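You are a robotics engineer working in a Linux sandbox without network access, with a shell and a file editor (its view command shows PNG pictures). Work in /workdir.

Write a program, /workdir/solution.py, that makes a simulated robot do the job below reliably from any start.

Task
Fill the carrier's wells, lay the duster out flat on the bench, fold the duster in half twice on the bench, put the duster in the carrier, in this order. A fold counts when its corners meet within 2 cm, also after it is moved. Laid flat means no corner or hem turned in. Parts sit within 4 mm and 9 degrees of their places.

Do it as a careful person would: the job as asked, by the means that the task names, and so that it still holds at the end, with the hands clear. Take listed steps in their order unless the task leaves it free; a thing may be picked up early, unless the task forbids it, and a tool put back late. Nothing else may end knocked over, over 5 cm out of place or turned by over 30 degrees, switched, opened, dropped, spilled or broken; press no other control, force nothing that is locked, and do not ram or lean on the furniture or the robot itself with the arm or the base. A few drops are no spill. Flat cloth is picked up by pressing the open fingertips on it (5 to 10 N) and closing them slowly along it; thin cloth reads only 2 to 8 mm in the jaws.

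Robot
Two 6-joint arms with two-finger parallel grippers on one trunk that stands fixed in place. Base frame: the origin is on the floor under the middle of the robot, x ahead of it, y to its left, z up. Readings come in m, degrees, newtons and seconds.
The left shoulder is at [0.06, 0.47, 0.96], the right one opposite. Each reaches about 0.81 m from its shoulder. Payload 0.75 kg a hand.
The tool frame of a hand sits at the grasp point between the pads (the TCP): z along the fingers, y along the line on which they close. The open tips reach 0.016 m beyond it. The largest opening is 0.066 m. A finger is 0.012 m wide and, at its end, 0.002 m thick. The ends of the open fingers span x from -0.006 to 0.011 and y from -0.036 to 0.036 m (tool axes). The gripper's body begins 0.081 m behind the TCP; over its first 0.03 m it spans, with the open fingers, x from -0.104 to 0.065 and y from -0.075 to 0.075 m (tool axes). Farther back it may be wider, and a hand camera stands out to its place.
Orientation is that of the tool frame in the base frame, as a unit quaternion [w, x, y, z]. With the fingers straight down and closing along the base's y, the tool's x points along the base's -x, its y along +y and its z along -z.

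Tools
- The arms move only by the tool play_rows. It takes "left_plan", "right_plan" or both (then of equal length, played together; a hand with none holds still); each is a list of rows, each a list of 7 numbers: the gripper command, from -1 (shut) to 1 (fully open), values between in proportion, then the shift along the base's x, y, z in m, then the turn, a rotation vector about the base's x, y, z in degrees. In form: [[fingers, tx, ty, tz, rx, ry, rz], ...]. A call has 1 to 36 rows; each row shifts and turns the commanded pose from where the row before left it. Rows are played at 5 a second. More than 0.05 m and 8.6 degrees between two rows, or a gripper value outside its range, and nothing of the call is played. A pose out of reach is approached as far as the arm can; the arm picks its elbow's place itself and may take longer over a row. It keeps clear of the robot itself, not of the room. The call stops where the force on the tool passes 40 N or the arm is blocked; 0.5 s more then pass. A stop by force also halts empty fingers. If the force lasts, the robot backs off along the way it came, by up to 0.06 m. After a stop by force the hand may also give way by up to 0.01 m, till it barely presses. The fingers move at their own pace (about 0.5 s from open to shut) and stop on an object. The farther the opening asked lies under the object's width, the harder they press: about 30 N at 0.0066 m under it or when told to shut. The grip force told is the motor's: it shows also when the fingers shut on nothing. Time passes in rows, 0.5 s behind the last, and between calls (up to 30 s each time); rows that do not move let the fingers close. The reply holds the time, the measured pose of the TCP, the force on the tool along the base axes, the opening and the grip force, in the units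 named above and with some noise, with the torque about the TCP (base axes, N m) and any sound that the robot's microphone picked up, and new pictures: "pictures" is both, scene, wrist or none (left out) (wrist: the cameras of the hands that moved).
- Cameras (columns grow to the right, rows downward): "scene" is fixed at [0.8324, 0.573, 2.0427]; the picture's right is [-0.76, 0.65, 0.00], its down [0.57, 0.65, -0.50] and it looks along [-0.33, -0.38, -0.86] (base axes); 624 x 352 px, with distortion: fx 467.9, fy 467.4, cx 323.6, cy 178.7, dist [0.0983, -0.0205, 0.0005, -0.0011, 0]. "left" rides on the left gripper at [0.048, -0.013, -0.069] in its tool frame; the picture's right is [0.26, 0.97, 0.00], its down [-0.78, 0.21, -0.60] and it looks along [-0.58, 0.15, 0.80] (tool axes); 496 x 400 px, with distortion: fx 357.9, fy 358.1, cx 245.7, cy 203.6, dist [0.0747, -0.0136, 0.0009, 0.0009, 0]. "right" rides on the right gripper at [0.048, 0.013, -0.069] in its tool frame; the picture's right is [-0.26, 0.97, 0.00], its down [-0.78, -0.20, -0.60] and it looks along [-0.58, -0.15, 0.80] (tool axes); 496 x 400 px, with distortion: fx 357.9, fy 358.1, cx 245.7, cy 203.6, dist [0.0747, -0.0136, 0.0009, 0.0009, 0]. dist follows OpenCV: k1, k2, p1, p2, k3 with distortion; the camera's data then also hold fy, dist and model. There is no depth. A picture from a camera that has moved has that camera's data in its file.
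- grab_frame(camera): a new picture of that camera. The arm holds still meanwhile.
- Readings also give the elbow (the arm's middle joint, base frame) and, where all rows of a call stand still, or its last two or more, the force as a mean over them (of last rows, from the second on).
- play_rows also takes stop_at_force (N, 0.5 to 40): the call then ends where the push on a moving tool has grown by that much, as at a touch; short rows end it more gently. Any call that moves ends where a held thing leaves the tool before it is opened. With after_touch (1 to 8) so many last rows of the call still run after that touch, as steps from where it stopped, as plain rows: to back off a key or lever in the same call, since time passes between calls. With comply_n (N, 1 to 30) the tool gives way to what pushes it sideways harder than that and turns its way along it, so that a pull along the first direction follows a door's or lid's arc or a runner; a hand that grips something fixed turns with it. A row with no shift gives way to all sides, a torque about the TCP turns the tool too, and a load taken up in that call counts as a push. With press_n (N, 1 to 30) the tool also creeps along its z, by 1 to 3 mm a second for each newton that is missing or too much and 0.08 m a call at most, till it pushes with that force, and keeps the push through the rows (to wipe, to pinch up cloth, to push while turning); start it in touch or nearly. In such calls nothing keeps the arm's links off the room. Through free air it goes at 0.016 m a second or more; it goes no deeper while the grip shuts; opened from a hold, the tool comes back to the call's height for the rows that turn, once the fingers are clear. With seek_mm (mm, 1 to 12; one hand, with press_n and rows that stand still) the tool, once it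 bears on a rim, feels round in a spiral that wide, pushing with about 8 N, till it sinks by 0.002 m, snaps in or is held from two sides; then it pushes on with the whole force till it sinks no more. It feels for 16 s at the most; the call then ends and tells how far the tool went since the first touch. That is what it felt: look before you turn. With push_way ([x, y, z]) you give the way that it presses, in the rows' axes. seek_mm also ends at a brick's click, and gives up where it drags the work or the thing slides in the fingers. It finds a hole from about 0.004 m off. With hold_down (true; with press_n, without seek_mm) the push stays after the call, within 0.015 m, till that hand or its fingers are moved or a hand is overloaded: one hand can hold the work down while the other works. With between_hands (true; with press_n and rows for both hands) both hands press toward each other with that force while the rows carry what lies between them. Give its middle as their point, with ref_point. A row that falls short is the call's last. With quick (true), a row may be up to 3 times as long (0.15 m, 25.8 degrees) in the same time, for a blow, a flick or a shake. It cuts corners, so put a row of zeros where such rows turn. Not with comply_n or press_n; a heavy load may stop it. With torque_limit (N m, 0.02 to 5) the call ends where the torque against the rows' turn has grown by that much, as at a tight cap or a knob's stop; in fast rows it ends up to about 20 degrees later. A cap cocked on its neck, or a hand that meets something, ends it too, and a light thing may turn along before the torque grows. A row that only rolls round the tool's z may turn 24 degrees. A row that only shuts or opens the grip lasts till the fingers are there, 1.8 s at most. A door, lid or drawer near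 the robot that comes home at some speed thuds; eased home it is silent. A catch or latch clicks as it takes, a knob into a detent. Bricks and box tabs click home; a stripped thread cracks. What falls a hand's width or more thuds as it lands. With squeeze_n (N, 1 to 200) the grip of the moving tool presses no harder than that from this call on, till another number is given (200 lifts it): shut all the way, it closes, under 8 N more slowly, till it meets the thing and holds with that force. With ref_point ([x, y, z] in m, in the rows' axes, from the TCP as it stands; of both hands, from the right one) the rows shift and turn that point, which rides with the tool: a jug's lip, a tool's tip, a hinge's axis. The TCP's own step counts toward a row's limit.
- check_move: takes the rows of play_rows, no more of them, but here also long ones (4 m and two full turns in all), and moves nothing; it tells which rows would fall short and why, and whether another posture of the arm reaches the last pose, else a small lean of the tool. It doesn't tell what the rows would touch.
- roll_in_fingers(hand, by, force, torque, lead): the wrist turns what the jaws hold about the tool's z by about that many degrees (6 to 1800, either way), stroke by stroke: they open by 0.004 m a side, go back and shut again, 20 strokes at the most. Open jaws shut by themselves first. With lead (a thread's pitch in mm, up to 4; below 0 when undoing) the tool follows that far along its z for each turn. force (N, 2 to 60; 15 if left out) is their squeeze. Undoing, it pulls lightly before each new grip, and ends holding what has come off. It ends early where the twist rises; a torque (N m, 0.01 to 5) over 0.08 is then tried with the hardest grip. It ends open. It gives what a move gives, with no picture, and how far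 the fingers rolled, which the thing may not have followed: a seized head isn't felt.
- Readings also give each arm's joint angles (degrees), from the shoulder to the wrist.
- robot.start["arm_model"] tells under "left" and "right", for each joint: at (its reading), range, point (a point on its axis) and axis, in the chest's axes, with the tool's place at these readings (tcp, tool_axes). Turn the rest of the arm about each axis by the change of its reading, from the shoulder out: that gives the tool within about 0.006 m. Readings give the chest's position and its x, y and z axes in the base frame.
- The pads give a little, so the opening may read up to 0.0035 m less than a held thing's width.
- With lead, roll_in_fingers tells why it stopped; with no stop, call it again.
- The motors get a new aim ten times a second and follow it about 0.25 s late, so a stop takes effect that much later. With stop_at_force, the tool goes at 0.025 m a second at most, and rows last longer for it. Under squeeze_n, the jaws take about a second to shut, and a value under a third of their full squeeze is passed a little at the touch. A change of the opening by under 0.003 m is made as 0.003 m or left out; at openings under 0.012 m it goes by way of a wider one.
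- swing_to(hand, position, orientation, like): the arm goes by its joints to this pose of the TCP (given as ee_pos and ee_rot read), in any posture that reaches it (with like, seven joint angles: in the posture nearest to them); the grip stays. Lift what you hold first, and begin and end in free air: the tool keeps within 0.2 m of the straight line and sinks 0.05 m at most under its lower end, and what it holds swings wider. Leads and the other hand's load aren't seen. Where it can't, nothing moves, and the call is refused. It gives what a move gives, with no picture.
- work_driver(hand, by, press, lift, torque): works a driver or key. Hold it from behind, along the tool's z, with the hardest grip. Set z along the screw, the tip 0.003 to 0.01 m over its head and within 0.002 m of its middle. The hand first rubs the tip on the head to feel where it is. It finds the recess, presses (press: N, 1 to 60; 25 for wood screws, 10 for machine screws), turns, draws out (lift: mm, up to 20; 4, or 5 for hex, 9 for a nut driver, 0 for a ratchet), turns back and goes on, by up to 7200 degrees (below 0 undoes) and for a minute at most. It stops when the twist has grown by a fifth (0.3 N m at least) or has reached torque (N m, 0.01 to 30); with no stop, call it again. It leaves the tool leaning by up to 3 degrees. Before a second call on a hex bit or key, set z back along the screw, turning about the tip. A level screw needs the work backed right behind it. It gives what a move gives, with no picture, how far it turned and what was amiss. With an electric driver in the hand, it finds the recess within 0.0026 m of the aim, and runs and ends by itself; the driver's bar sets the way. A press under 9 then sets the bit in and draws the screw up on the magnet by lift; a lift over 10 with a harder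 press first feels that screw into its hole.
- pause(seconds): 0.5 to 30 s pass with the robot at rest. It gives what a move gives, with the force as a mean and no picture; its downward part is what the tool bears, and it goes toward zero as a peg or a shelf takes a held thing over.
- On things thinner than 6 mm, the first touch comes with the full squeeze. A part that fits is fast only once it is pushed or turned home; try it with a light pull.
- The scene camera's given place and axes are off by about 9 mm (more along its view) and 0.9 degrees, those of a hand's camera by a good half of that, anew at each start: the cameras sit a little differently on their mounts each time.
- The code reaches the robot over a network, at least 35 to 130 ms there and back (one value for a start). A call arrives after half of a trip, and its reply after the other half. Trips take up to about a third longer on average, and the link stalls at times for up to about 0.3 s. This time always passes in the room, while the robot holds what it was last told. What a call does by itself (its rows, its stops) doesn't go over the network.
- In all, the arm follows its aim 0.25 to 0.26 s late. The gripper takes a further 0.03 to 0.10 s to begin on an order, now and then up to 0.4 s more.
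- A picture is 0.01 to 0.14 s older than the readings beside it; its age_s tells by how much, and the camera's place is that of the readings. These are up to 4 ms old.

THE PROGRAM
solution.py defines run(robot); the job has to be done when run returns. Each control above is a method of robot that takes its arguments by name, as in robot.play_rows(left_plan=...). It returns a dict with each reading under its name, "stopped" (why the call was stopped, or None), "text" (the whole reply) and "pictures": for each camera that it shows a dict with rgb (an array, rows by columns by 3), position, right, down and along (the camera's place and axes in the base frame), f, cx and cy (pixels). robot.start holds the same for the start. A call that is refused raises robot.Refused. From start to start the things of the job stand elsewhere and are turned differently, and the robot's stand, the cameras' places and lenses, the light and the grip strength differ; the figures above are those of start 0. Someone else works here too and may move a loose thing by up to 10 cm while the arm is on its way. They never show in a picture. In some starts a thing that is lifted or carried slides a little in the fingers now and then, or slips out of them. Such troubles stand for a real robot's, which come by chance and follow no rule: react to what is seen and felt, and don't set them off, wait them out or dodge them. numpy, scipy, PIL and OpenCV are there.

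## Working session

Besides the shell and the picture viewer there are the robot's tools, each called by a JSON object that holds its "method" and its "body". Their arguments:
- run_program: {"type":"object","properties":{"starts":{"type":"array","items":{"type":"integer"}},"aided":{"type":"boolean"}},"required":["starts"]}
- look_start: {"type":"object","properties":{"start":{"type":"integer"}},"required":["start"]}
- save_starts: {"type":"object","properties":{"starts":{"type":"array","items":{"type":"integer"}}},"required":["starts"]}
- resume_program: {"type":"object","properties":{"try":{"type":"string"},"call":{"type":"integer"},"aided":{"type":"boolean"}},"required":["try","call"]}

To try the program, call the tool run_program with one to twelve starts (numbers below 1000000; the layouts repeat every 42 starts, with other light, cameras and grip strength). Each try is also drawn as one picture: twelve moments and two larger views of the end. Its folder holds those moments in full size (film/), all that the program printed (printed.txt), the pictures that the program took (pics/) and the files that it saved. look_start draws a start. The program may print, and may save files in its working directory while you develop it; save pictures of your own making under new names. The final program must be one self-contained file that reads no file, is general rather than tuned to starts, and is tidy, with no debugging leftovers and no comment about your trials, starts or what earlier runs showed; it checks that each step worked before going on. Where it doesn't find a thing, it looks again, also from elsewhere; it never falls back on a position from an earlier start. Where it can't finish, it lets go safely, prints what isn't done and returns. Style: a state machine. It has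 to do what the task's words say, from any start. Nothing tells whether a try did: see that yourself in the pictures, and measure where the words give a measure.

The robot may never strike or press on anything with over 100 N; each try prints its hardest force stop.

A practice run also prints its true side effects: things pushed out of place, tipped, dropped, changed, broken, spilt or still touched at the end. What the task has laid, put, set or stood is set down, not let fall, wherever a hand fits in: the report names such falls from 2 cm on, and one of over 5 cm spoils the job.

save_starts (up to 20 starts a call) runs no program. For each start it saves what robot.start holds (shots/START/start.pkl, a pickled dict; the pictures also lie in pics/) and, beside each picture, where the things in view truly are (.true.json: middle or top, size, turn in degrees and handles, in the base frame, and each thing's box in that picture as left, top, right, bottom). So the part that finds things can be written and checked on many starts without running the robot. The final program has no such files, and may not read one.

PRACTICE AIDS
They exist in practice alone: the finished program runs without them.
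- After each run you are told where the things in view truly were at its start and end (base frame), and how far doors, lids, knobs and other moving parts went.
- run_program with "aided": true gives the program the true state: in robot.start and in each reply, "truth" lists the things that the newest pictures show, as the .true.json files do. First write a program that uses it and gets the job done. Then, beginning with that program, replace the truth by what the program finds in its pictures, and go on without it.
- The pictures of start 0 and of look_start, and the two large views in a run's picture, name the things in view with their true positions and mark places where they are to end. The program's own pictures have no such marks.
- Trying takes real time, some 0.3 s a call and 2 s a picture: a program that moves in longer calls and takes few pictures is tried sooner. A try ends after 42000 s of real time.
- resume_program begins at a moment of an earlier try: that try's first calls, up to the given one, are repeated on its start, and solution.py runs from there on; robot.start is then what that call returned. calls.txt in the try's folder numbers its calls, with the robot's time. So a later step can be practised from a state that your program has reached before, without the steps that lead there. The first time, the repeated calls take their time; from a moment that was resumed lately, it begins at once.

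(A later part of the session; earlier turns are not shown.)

```bash
cd /workdir/dev; ls; wc -l *.py | tail -1; wc -l ../solution.py; cat c_parts.py
```

```text
__pycache__
a_core.py
b_sight.py
build.py
c_parts.py
cal.pkl
cal2.pkl
crop.py
d_setup.py
devjob.py
devutil.py
e_cloth.py
ed.py
f.sh
f_flat.py
g.sh
g_job.py
geo.py
h.sh
head.txt
lib0.py
m0.png
m1.png
m2.png
m3.png
mont.py
moved.py
mp.py
oc.py
old
q.sh
replay.py
rings.py
s.py
s.sh
sc.py
show.sh
shown.sh
sol_cloth.py
sol_cycle.py
sol_f2.py
sol_parts.py
sol_scoop.py
sol_scoop2.py
sol_whole.py
t1.py
t10.py
t11.py
t12.py
t13.py
t14.py
t15.py
t16.py
t17.py
t18.py
t19.py
t2.py
t20.py
t21.py
t3.py
t30.py
t31.py
t32.py
t33.py
t34.py
t35.py
t36.py
t37.py
t38.py
t4.py
t40.py
t41.py
t42.py
t43.py
t44.py
t45.py
t46.py
t47.py
t48.py
t5.py
t50.py
t51.py
t52.py
t53.py
t54.py
t55.py
t56.py
t57.py
t58.py
t59.py
t6.py
t60.py
t61.py
t62.py
t63.py
t64.py
t65.py
t66.py
t67.py
t68.py
t69.py
t7.py
t70.py
t71.py
t72.py
t73.py
t74.py
t75.py
t76.py
t77.py
t78.py
t79.py
t8.py
t80.py
t81.py
t82.py
t83.py
t84.py
t85.py
t86.py
t87.py
t88.py
t89.py
t9.py
t90.py
t91.py
t92.py
t93.py
t95.py
t96.py
tab.py
tm.py
tr.sh
v.png
v1.png
v2.png
vc.py
vw.py
x_along.py
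x_cloth.py
x_cloth_old.py
x_corner.py
x_crease.py
x_f2.py
x_face.py
x_fold.py
x_in.py
x_modes.py
x_pack.py
x_parts.py
x_pf.py
x_pin.py
x_pinch.py
x_saw.py
x_strip.py
x_swing.py
x_tr.py
x_two.py
  5384 total
2520 ../solution.py
from d_setup import *
from b_sight import *


# ---------------------------------------------------------------- room for the hand

OVER_PARTS = BENCH + 0.13       # fingertips at this height pass over everything
SPARE = 0.016                   # the fingers go in this much wider than the part


def hand_points(opening):
    """Points on the fingers, the camera and the front of the gripper's body, in the tool frame."""
    fingers = [(x, side * y, TIP[2] - back) for back in np.arange(0, 0.1, 0.008) for side in (1, -1)
               for x in np.linspace(-0.004 - 0.313 * back, 0.01 + 0.222 * back, 4)
               for y in np.linspace(opening / 2, opening / 2 + 0.003 + 0.37 * back, 3)]
    body = [(x, y, z) for x in np.linspace(-0.104, 0.065, 12) for y in np.linspace(-0.075, 0.075, 11)
            for z in (-0.081, -0.111) if abs(x) < 0.05 or abs(y) < 0.035]
    camera = [(x, y, -0.066) for x in (0.035, 0.05, 0.065) for y in (-0.03, -0.015, 0, 0.015, 0.03)]
    return np.array(fingers + body + camera)


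def solid(part, margin=0.0):
    """An obstacle: the frame of its foot, its half sizes and the radius by which its plan is rounded."""
    half = part.points.max(0) * ([0, 0, 0.5] if part.round else [1, 1, 0.5]) + UP * margin / 4
    return part.frame, half, part.radius * part.round + margin


def carrier_solids(carrier):
    """The deck and the walls with their handles."""
    boxes = [((0, -0.112), (0.112, 0.068, DECK / 2))]
    for side in (1, -1):
        boxes += [((side * 0.11, 0), (0.003, 0.18, 0.016)), ((0, side * 0.178), (0.112, 0.003, 0.016)),
                  ((0, side * 0.188), (0.055, 0.013, 0.017))]
    return [(carrier @ pose(position=(x, y, 0)), np.array(half), 0.0) for (x, y), half in boxes]


def tray_solid(carrier, parts):
    """The tray, from the row of parts that stands on it."""
    middle = np.median([apply(inverse(carrier), part.middle) for part in parts], 0)
    return carrier @ pose(position=at_height(middle, 0)), np.array([0.05, 0.198, 0.006]), 0.0


def clearance(points, solids):
    least = points[:, 2].min() - BENCH
    for frame, half, radius in solids:
        beyond = abs(apply(inverse(frame), points) - UP * half[2]) - half
        sideways = length(np.maximum(beyond[:, :2], 0)) + np.minimum(beyond[:, :2].max(1), 0) - radius
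        least = min(least, np.maximum(sideways, beyond[:, 2]).min())
    return least


def backed(tool, distance):
    return shifted(tool, -distance * tool[:3, 2])


def hovering(tool):
    """The pose from which the hand goes in: back along its fingers and above everything."""
    tool = backed(tool, 0.07)
    return shifted(tool, UP * max(0.0, OVER_PARTS - apply(tool, hand_points(OPENING))[:, 2].min()))


def width_in(part, hold):
    return np.ptp(part.points @ hold[:3, 1])


def alike(part, frame):
    """All poses in which the part takes up the same space as in this one."""
    return [frame @ pose(spin(yaw)) for yaw in range(0, 360, 10 if part.round else 180)]


def well_frame(carrier, name):
    return carrier @ pose(position=(*WELLS[name][0], FLOOR))


def standing_aside(carrier, anywhere):
    """Poses of a part that is stood in the empty compartment, to be taken anew."""
    spots = [(0, 0, 0)] + [(x, y, 0) for x in (-0.05, 0.05) for y in (-0.03, 0.05)] * anywhere
    return [carrier @ pose(spin(yaw), COMPARTMENT + spot) for spot in spots for yaw in range(0, 360, 15)]


def lying_aside(carrier, part):
    """Poses of a part that is laid in the compartment."""
    frames = []
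    for heading, ahead, roll in itertools.product(range(0, 360, 20), (0.04, -0.02), (0,) if part.round else (0, 90)):
        rotation = spin(heading) @ turn([0, -np.pi / 2, 0]) @ spin(roll)
        top = apply(carrier, COMPARTMENT) + ahead * rotation[:, 2] - UP * (part.points @ rotation[2]).min()
        frames.append(holding(rotation, top, UP * min(part.height, 0.07)))
    return frames


def top_holds(part):
    """Ways to hold the part over its top (the tool in its frame), each behind a cost."""
    depths = [(part.hold, 0.0, 0.0), (part.hold - 0.006, 0.009, 0.5)]
    if part.hold + 0.02 < part.height:
        depths.append((part.hold + 0.012, 0.0, 0.1))
    return [(cost + abs(lean) / 60, backed(pose(hand(yaw, lean), UP * height), back))
            for lean in sorted(range(-56, 57, 8), key=abs) for yaw in ((0,) if part.round else (0, 90))
            for height, back, cost in depths]


def side_holds(part):
    """Ways to hold a lying part, from its side: across its waist or, if it is short, by its ends."""
    grips = [(0, 0.5, 0.0), (180, 0.5, 0.0)]
    grips += [(yaw, 0.5, 0.3) for yaw in (90, 270)] if part.height < 0.055 else [
        (yaw, share, 0.2) for yaw in (0, 180) for share in (0.25, 0.7)]
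    return [(cost + abs(lean) / 90 + 30 * back,
             pose(spin(roll) @ turn([0, np.pi / 2, 0]), UP * share * part.height) @ backed(pose(hand(yaw, lean)), back))
            for lean in (0, 12, -12, 24, -24, 36, 48) for roll in ((0,) if part.round else (0, 90))
            for yaw, share, cost in grips for back in (0.004, 0.011)]


def cheapest(arm, part, frames, hold, spare, solids):
    """Of these poses of the part, the one with most room and ease for the hand, behind its cost."""
    points, rated = hand_points(min(width_in(part, hold) + spare, OPENING)), []
    for frame in frames:
        tool = frame @ hold
        if tool[2, 2] < -0.45 and abs(tool[2, 1]) < 0.6 and arm.stretch(tool) < 0.955:
            room = clearance(apply(tool, points), solids)
            twist = abs(wrap(bearing(tool[:3, 1]) - 90 - arm.toward(tool[:3, 3])))
            if room > -0.001:
                strain = 20 * max(0, arm.stretch(tool) - 0.91) + twist / 200 + abs(tool[2, 1])
                rated.append((120 * max(0, 0.008 - room) + strain, frame))
    for cost, frame in sorted(rated, key=lambda choice: choice[0]):
        if arm.reaches(frame @ hold) and arm.reaches(hovering(frame @ hold)):
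            return cost, frame
    return np.inf, None


def plan_hold(arm, part, start, holds, goals, solids):
    """The hold with which the part is best taken up and set down at one of the goals, behind the cost."""
    best, starts = (np.inf, None), alike(part, start)
    for cost, hold in holds:
        if cost < best[0]:
            taking, frame = cheapest(arm, part, starts, hold, SPARE, solids)
            if cost + taking < best[0]:
                cost += taking + (cheapest(arm, part, goals, hold, SPARE / 2, solids)[0] if goals else 0.0)
                if cost < best[0]:
                    best = cost, inverse(start) @ frame @ hold
    return best


def plan_move(arm, part, carrier, solids):
    """The hold for a part and where it may go with it: into its well or, failing that, a step nearer."""
    well, aside = alike(part, well_frame(carrier, part.name)), standing_aside(carrier, part.fallen)
    cost, hold = plan_hold(arm, part, part.frame, top_holds(part), well, solids)
    if cost > 1.2 and (part.fallen or length((part.middle - apply(carrier, COMPARTMENT))[:2]) > 0.08):
        other_cost, other_hold = plan_hold(arm, part, part.frame, top_holds(part), aside, solids)
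        if other_cost + 0.7 < cost:
            return other_hold, aside
    if hold is not None or not part.fallen:
        return hold, well
    useful = [(cost, hold) for cost, hold in top_holds(part)
              if hold[2, 2] > -0.9 and cheapest(arm, part, well + aside, hold, SPARE / 2, solids)[0] < 2]
    lying = [(plan_hold(arm, part, frame, useful, None, solids)[0], frame) for frame in lying_aside(carrier, part)]
    for limit in min(cost for cost, _ in lying) + np.array([0.3, 1.0, np.inf]):
        goals = [goal for cost, frame in lying if cost <= limit for goal in alike(part, frame)]
        _, hold = plan_hold(arm, part, part.frame, side_holds(part), goals, solids)
        if hold is not None:
            return hold, goals
    return None, None


def plan_carry(arm, part, held, last, solids, detour):
    """A low, clear way from where the hand is to above a tool pose, or None. held: the part in the tool frame."""
    points, middle = np.vstack([hand_points(arm.width), apply(held, part.points)]), between(arm.tool, last, 2)[0]
    best = 0.25, None
    for height, share, righting in itertools.product(np.arange(0.048, 0.14, 0.012), (0.0, 0.4, 0.8), (0.0, 0.5)):
        cost = height + 0.01 * (share + righting)
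        bend = nudged(middle, np.r_[righting * np.cross(UP, middle[:3, 2]), share * at_height(detour - middle[:3, 3], 0)])
        tools = [shifted(tool, UP * (BENCH + height - apply(tool, points)[:, 2].min())) for tool in (arm.tool, bend, last)]
        if cost < best[0] and all(map(arm.reaches, tools[1:])):
            first = arm.route(arm.joints_for(tools[0], arm.joints), tools[1])
            swept = np.vstack([apply(arm.tool_at(joints), points) for joints in (*first[1:], *arm.route(first[-1], tools[2])[1:-2])])
            cost += 10 * max(0.0, 0.012 - clearance(swept, solids))
            if cost < best[0]:
                best = cost, tools
    return best[1]


# ---------------------------------------------------------------- handling the parts

SURE = 0.33         # likeness from which a part counts as seen


def rise(rig, arm):
    """Take the hand up out from among the parts."""
    if apply(arm.tool, hand_points(arm.width))[:, 2].min() < OVER_PARTS - 0.01:
        rig.move({arm: [backed(arm.tool, 0.05), hovering(arm.tool)]}, speed=0.1)


def look_down(rig, arm, point, distance, yaw=0.0):
    """A view of a point from above the parts, and its colours. yaw: from the arm's own direction."""
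    rise(rig, arm)
    tool = viewpoint(arm, point, distance, yaw, 12, floor=OVER_PARTS + 0.02, spot=(0.0, -0.18))
    rig.move({arm: tool}, speed=0.2, grips={arm: 1})
    view = rig.look(arm)
    return view, colour_maps(view)


def hide_ring(view, carrier, part):
    """Leave out of the view the ring round the part's well, which has the part's colour."""
    ring = apply(carrier, well_ring(part.name)[0])
    pixels, width = view.pixels(ring), int(0.006 * view.focal[0] / length(view.eye - ring[0]))
    if view.sees(pixels).any():
        line = cv2.polylines(np.zeros(view.clear.shape, np.uint8), [cv2.convexHull(np.int32(np.rint(pixels)))], True, 1, width)
        view.clear = view.clear & (line == 0)


def let_go(rig):
    """Lower a part that is still held until it touches down, and open the fingers."""
    arm = rig.right
    if arm.grip == -1 and arm.width > 0.012:
        rig.move({arm: shifted(arm.tool, UP * (BENCH - arm.tip[2]))}, speed=0.025, stop_at_force=8)
        rig.set_grip(arm, arm.width + 0.012)


def grasp(rig, arm, part, hold):
    """Go in, make sure that the part is still there, shut the fingers on it and lift it a little."""
    tool, width = part.frame @ hold, width_in(part, hold)
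    rig.move({arm: [hovering(tool), backed(tool, 0.065)]}, grips={arm: order(width + SPARE)})
    rig.move({arm: backed(tool, 0.04)}, speed=0.08)
    view = rig.look(arm)
    frame, share = part.fit(view, colour_maps(view), part.frame, part.freedom(part.fallen) * [1, 1, 1, 1, 1, 2])
    print('   near %.2f' % share, (frame[:3, 3] - part.frame[:3, 3]) * 1e3)  # DEV
    if share < 0.55:
        raise Setback(f"the {part.name} is no longer where it was seen")
    tool = frame @ hold
    stop = rig.move({arm: [backed(tool, 0.03), backed(tool, 0.012)]}, speed=0.06) or rig.move({arm: tool}, speed=0.04)
    if stop or length(gap(arm.tool, tool)[3:]) > 0.008:
        raise Setback(f"the hand did not get to the {part.name}")
    rig.settle({arm: tool}, 0.002, 2)
    rig.set_grip(arm, 0, squeeze_n=20 if part.round else 14)
    if abs(arm.width - width) > 0.007:
        rig.set_grip(arm, width + SPARE)
        raise Setback(f"the fingers missed the {part.name}")
    rig.move({arm: shifted(arm.tool, UP * 0.02)}, speed=0.06)
    still_held(arm, part)


def still_held(arm, part):
    if arm.width < 0.012:
        raise Setback(f"the {part.name} slipped out of the fingers")


def in_fingers(rig, arm, part, held):
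    """Where the part now sits in the tool frame."""
    view, tool = rig.look(arm), arm.tool
    still_held(arm, part)
    maps, freedom = colour_maps(view), np.zeros((6, 6))
    freedom[:3, :3], freedom[3:, 3:] = tool[:3, :3] * [0.03, 0.15, 0.03], tool[:3, :3] * [0.006, 0.0007, 0.008]
    best = part.fit(view, maps, tool @ held, freedom)
    if best[1] < 0.8:
        slid = [tool @ pose(turn([0, np.radians(pitch), 0]), (x, 0, z)) @ held
                for pitch in range(-30, 31, 10) for x in (-0.008, 0, 0.008) for z in (-0.008, 0, 0.008, 0.016)]
        slid.sort(key=lambda frame: -part.likeness(view, maps, frame)[0])
        best = max([best] + [part.fit(view, maps, frame, freedom) for frame in slid[:6]], key=lambda fit: fit[1])
    print('   in hand %.2f' % best[1], (gap(held, inverse(tool) @ best[0]) * np.repeat([57.3, 1e3], 3)).round(1), arm.width)  # DEV
    return inverse(tool) @ best[0] if best[1] > 0.5 else held


def set_down(rig, arm, part, held, goal):
    """Lower the part until its foot bears on the floor at the goal, and let it go there."""
    for attempt in range(3):
        over = shifted(goal @ inverse(held), UP * (DECK + 0.001))
        if rig.move({arm: [shifted(over, UP * 0.005), over]}, speed=0.04) or length(gap(arm.tool, over)[3:]) > 0.012:
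            break
        rig.settle({arm: over}, 0.001, 3)
        still_held(arm, part)
        rig.move({arm: shifted(over, -UP * 0.016)}, speed=0.025, stop_at_force=9)
        sought = False      # on a rim the part may turn in the fingers
        for press in range(3):
            still_held(arm, part)
            height = (arm.tool @ held)[2, 3] - goal[2, 3]
            if height > 0.015 and attempt + press > 1:
                sought = True
                rig.play({arm: [None] * 8}, press_n=6, push_way=[0, 0, -1], seek_mm=5)
            elif height > 0.003 or not press:
                rig.play({arm: [None] * 7}, press_n=4 + press, push_way=[0, 0, -1])
        print('   down', ((arm.tool @ held)[:3, 3] - goal[:3, 3]) * 1e3)  # DEV
        if sought or abs((arm.tool @ held)[2, 3] - goal[2, 3]) > 0.005 or arm.width < 0.012:
            held = in_fingers(rig, arm, part, held)
        if (arm.tool @ held)[2, 3] - goal[2, 3] < 0.007 and (arm.tool @ held)[:3, 2] @ goal[:3, 2] > 0.95:
            rig.set_grip(arm, width_in(part, inverse(held)) + SPARE / 2)
            return True
        rig.move({arm: shifted(arm.tool, UP * 0.012)}, speed=0.04)
        held = in_fingers(rig, arm, part, held)
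    return False


def sticks_out(part, view, maps, well):
    """Whether the part's colour goes on beyond its outline in the well, and beyond the ring of that colour."""
    points = part.sunk().points
    bulky = Part(part.name, part.colour, part.hold, {part.colour: points + 0.007 * np.sign(points - points.mean(0))})
    return (sample(maps[part.colour], bulky.drawn(view, well)[part.colour][1]) > 0.5).mean() > 0.09


def seated(part, view, maps, well):
    """Whether the view shows the part standing in this well, rather than on its rim or leaning out of it."""
    if len(part.pieces) == 1 and sticks_out(part, view, maps, well):
        return False
    scores = []
    for shown, frame in ((part.sunk(), well), (part, shifted(well, UP * (DECK - FLOOR)))):
        frame, share = shown.fit(view, maps, frame, np.diag([0.02, 0.02, 0.03, 0.002, 0.002, 0.001]))
        scores.append(share * shown.likeness(view, maps, frame, apart=0)[0])
        if length((apply(frame, UP * part.height) - well[:3, 3])[:2]) > 0.008:
            scores[-1] = 0.0
    print('   seated', np.round(scores, 2))  # DEV
    return scores[0] > max(0.3, scores[1] - 0.05)


def follow_carrier(calibration, view):
    """Keep track of the carrier, should it have been pushed. Returns whether its rings were seen."""
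    carrier = calibration.carrier
    middle = apply(carrier, WELLS_MIDDLE)
    camera, _, agreeing = fit_rings(view, carrier, (0.005, 0.003, 0.0015), (0.015, 0.005))
    if agreeing < 60:
        seeming, _ = search_carrier(view, middle - 0.2, middle + 0.2, bearing(carrier[:3, 0]) + np.arange(-32, 33, 4))
        camera, _, agreeing = fit_rings(view, seeming, trust=(0.03, 0.01))
        if agreeing < 70:
            print('   rings lost', agreeing)  # DEV
            return False
    seeming = view.pose @ inverse(camera)
    found = view.on_level(view.pixels(apply(seeming, WELLS_MIDDLE)), BENCH + DECK)[0]
    print('   rings', agreeing, (found - middle) * 1e3, '%.1f' % (bearing(seeming[:3, 0]) - bearing(carrier[:3, 0])))  # DEV
    if length(found - middle) > 0.0025 or abs(wrap(bearing(seeming[:3, 0]) - bearing(carrier[:3, 0]))) > 2:
        carrier = holding(spin(bearing(seeming[:3, 0])), found, WELLS_MIDDLE)
        calibration.place = np.array([*carrier[:2, 3], np.radians(bearing(carrier[:3, 0]))])
    return True
```

```bash
cd /workdir/dev; cat g_job.py
```

```text
from e_cloth import *


# ---------------------------------------------------------------- the state machine

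MOST_TRIES = 7       # at one step, in a row


class Job:
    """Each state is a method that does one step, checks it and returns the next state."""

    patience = 3600     # seconds

    def __init__(self, robot):
        self.rig = Rig(robot)
        self.calibration = Calibration(self.rig)
        self.parts = make_parts()
        self.waiting = list(self.parts)
        self.tray = []          # as an obstacle, once the parts have been seen on it
        self.held = self.goals = None       # the carried part in the tool frame, and where it may go
        self.outline = self.expected = None     # the duster as last seen, and where to look for it next
        self.folds = None       # as last seen, since it lay flat; None: it has to be laid out
        self.layings = 0        # moves to lay it out; each leaves its corners a little rounder
        self.buried = []        # just after the second fold: the corners under it
        self.peelings = 0       # tries in a row to undo a bad fold
        self.strips = 0         # tries at the second fold
        self.stalls = 0         # steps in a row that have left its folds as they were
        self.hands = ClothHands(self.rig)
        self.opener = Opener(self.hands)
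        self.setbacks = collections.Counter()       # of each state, in a row
        self.calibrated = self.parts_seen = self.stowed = self.stuck = False

    @property
    def carrier(self):
        return self.calibration.carrier

    def run(self, state):
        while state is not None:
            try:
                done, state = state, state()
                self.setbacks[done] = 0
            except (Setback, self.rig.robot.Refused) as setback:
                print(f"{state.__name__}: {setback}")
                self.setbacks[state] += 1
                self.stuck = self.stuck or self.setbacks[state] > MOST_TRIES
                state = {self.recover: self.open_hands, self.open_hands: None, self.finish: None}.get(state, self.recover)
            if state == self.resume and (self.stuck or self.rig.reply["time"] > self.patience):
                state = self.finish
        self.report()

    def resume(self):
        """With empty hands: on to the first step that is not done."""
        if not self.calibrated:
            return self.get_ready
        if self.waiting:
            return self.take_part if self.parts_seen else self.find_parts
        return self.inspect_duster

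    def recover(self):
        """After a setback: set down what is held."""
        self.parts_seen = False
        if self.hands.holds:
            self.hands.put_down()
        else:
            let_go(self.rig)
        return self.open_hands

    def open_hands(self):
        rig = self.rig
        for arm in rig.arms:
            if arm.width < GAPE - 0.01:
                rig.set_grip(arm, GAPE)
            if self.waiting:
                rise(rig, arm)
            else:
                rig.move({arm: clear_of_bench(arm)}, speed=0.1)
        self.hands.holds.clear()
        return self.resume

    def finish(self):
        park(self.rig, *self.rig.arms)

    def report(self):
        undone = [f"the {part.name} is not in its well" for part in self.waiting]
        if self.folds != 2:
            undone.append("the duster is not laid flat and folded twice" if self.folds is None else "the duster is not folded twice")
        if not self.stowed:
            undone.append("the duster is not in the carrier")
        print("Not done: " + "; ".join(undone) + "." if undone else "Done.")

    def get_ready(self):
        rig = self.rig
        park(rig, rig.left, rig.right)
        guess = guess_carrier(rig)
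        for arm, angles in ((rig.right, RIGHT_ANGLES), (rig.left, LEFT_ANGLES)):
            calibrate_fingers(rig, self.calibration, arm)
            calibrate_arm(rig, self.calibration, arm, guess, angles)
            park(rig, arm)
        self.calibrated = True
        return self.resume

    # -------- the wells

    def solids(self, part, margin=0.0):
        return carrier_solids(self.carrier) + [solid(other, margin if other in self.waiting else margin / 2)
                                               for other in self.parts if other is not part and other.frame is not None]

    @property
    def glance(self):
        """A turn of the hand, so that each new try sees the parts from another side."""
        return (0, 50, -50)[self.setbacks[self.take_part] % 3]

    def look_at_wells(self, spot, distance, yaw=0.0):
        view, maps = look_down(self.rig, self.rig.right, spot, distance, yaw - 0.7 * self.rig.right.toward(spot))
        follow_carrier(self.calibration, view)
        for part in set(self.parts) - set(self.waiting):
            part.frame = well_frame(self.carrier, part.name)
        return view, maps

    def find_parts(self):
        """Look over the bench round the carrier until every loose part has been seen."""
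        scores = dict.fromkeys(self.waiting, SURE)
        spots = [part.middle for part in self.waiting[:1] if part.frame is not None] + list(apply(self.carrier, [
            (0.2, 0.11, 0.03), (0.2, 0.0, 0.03), (0.2, -0.11, 0.03), (0.04, 0.07, 0), (0.02, -0.11, 0), (0.2, 0.22, 0),
            (0.3, 0.1, 0), (0.3, -0.1, 0), (0.2, -0.24, 0), (0.0, -0.25, 0), (-0.06, 0.07, 0), (0.02, 0.26, 0)]))
        for number, spot in enumerate(spots):
            view, maps = look_down(self.rig, self.rig.right, spot, 0.34, self.glance / 2 - 0.7 * self.rig.right.toward(spot))
            for part in self.waiting:
                if scores[part] < 0.68:
                    scores[part] = part.find(view, maps, scores[part], part.handled or number > 2)
            if min(scores.values()) > (0.55 if number < 5 else SURE):
                break
        for part in self.waiting:
            if scores[part] == SURE:
                part.frame = None
        self.waiting.sort(key=lambda part: part.frame is None)
        if not self.tray and self.waiting[0].frame is not None:
            self.tray = [tray_solid(self.carrier, [part for part in self.waiting if part.frame is not None])]
        self.parts_seen = True
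        return self.take_part

    def take_part(self):
        rig, arm, part = self.rig, self.rig.right, self.waiting[0]
        if part.frame is None:
            raise Setback(f"the {part.name} is not found")
        if part.handled:
            self.look_at_wells(apply(self.carrier, WELLS_MIDDLE), 0.3)
        view, maps = look_down(rig, arm, part.middle, 0.21, self.glance - 0.5 * arm.toward(part.middle))
        if part.find(view, maps, SURE) == SURE:
            raise Setback(f"the {part.name} is no longer where it was seen")
        if part.fallen:
            hide_ring(view, self.carrier, part)
            part.find(view, maps, SURE)
        well, part.handled = well_frame(self.carrier, part.name), True
        if length(apply(part.frame, UP * part.height) - apply(well, UP * part.height)) < 0.008:
            return self.check_part
        print(part.name, 'score', part.frame[:3, 3], part.frame[:3, 2], part.fallen)  # DEV
        hold, self.goals = plan_move(arm, part, self.carrier, self.solids(part, 0.003))
        if hold is None:
            self.waiting.append(self.waiting.pop(0))
            raise Setback(f"there is no room to take the {part.name}")
        grasp(rig, arm, part, hold)
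        self.held = in_fingers(rig, arm, part, inverse(hold))
        return self.place_part

    def place_part(self):
        """Stand the part in its well or, where the grip does not allow that, in the compartment to take it anew."""
        rig, arm, part = self.rig, self.rig.right, self.waiting[0]
        aside = apply(self.carrier, COMPARTMENT)
        for goals in (self.goals, standing_aside(self.carrier, True), [part.frame]):
            _, goal = cheapest(arm, part, goals, inverse(self.held), SPARE / 2, self.solids(part))
            way_ = None if goal is None else plan_carry(arm, part, self.held, goal @ inverse(self.held), self.solids(part, 0.012), aside)
            if way_ is not None:
                for leg in (way_[0], way_[1:], shifted(goal @ inverse(self.held), UP * 0.038)):
                    rig.move({arm: leg}, speed=0.1)
                    still_held(arm, part)
                self.held = in_fingers(rig, arm, part, self.held)
                if set_down(rig, arm, part, self.held, goal):
                    part.frame, part.fallen = goal, bool(goal[2, 2] < 0.5)
                    return self.check_part if length(gap(goal, well_frame(self.carrier, part.name))[3:]) < 0.005 else self.resume
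        raise Setback(f"the {part.name} cannot be set down")

    def check_part(self):
        part = self.waiting[0]
        spot = 0.6 * part.middle + 0.4 * apply(self.carrier, WELLS_MIDDLE)
        for yaw in (0, 30):
            view, maps = self.look_at_wells(spot, 0.26, yaw)
            if seated(part, view, maps, well_frame(self.carrier, part.name)):
                self.waiting.pop(0)
                return self.resume
        raise Setback(f"the {part.name} is not seen in its well")

    # -------- the duster

    def neat_folds(self):
        """How often the duster is seen to be neatly folded; None if it is not, nor lies flat within reach."""
        outline = self.outline
        folds = outline.folds({0: 0.004, 1: 0.005, 2: 0.02}.get(self.folds, min(0.0008 * self.layings, 0.007)))
        if folds == 0 and self.hands.overhang(outline.rim).max() > 0:
            return None
        for index, most in {1: ((0, 0.034), (3, 0.034)), 2: ((3, 0.017), (2, 0.026))}.get(folds, ()):
            if corner_spread(self.rig, outline.corners(), index, self.buried) > most + 0.004 * (folds == self.folds):
                return None
        return folds

    def inspect_duster(self):
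        """See how the duster lies, and go on with the step that it is ready for."""
        self.hands.carrier, self.hands.solids = self.carrier, self.solids(None) + self.tray
        self.outline = find_duster(self.rig, self.carrier, self.expected)
        self.expected, folds = self.outline.middle, self.neat_folds()
        draw(self.rig, self.outline, str(folds))  # DEV
        self.buried = []
        self.stowed = abs(apply(inverse(self.carrier), self.outline.rim) - COMPARTMENT)[:, :2].max() < 0.115
        self.stalls = self.stalls + 1 if folds is not None and folds == self.folds and not self.stowed else 0
        step = self.duster_step(folds) if self.stalls < MOST_TRIES else self.unfold_duster
        checkpoint(self, step)  # DEV
        return step

    def duster_step(self, folds):
        if folds is not None and folds <= (0 if self.folds is None else self.folds + 1):
            self.folds = folds
            return (self.fold_first, self.fold_second, self.check_wells if self.stowed else self.stow_duster)[folds]
        if self.folds is None:
            return self.open_duster
        return self.fold_first if self.peelings and self.outline.near_hem_free() else self.unfold_duster

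    def unfold_duster(self):
        """Undo the last fold, which came out badly. Where that is not possible, the duster has to be laid out anew."""
        area, tools = self.outline.area / SIDE ** 2, None
        if 0.2 < area < 0.32 and self.peelings == 0:        # folded twice: the top corner goes back to the right
            tools = self.hands.peeling(self.outline, (0.05, -0.035), (0.05, -0.305))
        elif 0.32 < area < 0.47 and self.peelings == 1:     # after that: the lower left corner is laid bare
            tools = self.hands.peeling(self.outline, (0.055, -0.032), (0.275, -0.04))
        elif 0.47 < area < 0.6 and self.peelings < 2:       # folded once
            tools = self.hands.peeling(self.outline, (0.05, -SIDE / 2), (0.27, -SIDE / 2))
        if tools is None:
            self.folds, self.peelings = None, 0
            self.opener.begin(folded=area < 0.4)
            return self.open_duster
        self.folds, self.peelings = 0, self.peelings + 1
        self.hands.peel(tools)
        self.expected = (self.expected + at_height(tools[-1][:3, 3], BENCH)) / 2
        return self.resume

    def open_duster(self):
        self.layings += 1
        self.opener.step(self.outline)
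        self.expected = apply(lane(self.carrier, 0.275, -0.01), (0.15, 0.15, 0))
        return self.resume

    def fold_first(self):
        self.peelings = 0
        self.hands.take_hem(*self.outline.near_tips())
        self.hands.fold_square()
        self.expected = at_height((self.rig.left.tip + self.rig.right.tip) / 2, BENCH) + (SIDE / 4, 0, 0)
        return self.resume

    def fold_second(self):
        corners, self.peelings = self.outline.corners(), 0
        if not self.hands.strip_at_hand(corners):
            self.hands.shift_strip(corners)
        else:
            self.strips, self.stalls = self.strips + 1, MOST_TRIES      # a pinch curls the hem, so a strip is tried only once
            self.buried = self.hands.fold_strip(corners, self.strips - 1)
            self.expected = (self.expected + corners[2:].mean(0)) / 2
        return self.resume

    def stow_duster(self):
        corners, place, behind = self.outline.corners(), self.hands.loading_place(), self.carrier[:3, 1]
        middle = apply(self.carrier, COMPARTMENT)
        if length(self.outline.middle - middle) < 0.1:
            self.hands.shift_packet(self.rig.right, corners + UP * FLOOR, middle - SIDE / 4 * behind)
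        elif not self.hands.crease_at_hand(corners):
            self.hands.shift_packet(self.rig.left, corners, place)
            self.expected = place + SIDE / 4 * behind
        else:
            self.hands.stow_packet(corners, self.setbacks[self.stow_duster])
            self.expected = middle
        return self.resume

    def check_wells(self):
        """At the end: see that every part still stands in its well."""
        missed = self.parts
        for yaw in (0, 30, -30):
            view, maps = self.look_at_wells(apply(self.carrier, WELLS_MIDDLE), 0.28, yaw)
            missed = [part for part in missed if not seated(part, view, maps, well_frame(self.carrier, part.name))]
            if not missed:
                return self.finish
        self.waiting = missed
        raise Setback(f"the {missed[0].name} is no longer seen in its well")


def run(robot):
    job = Job(robot)
    job.run(job.resume)
```

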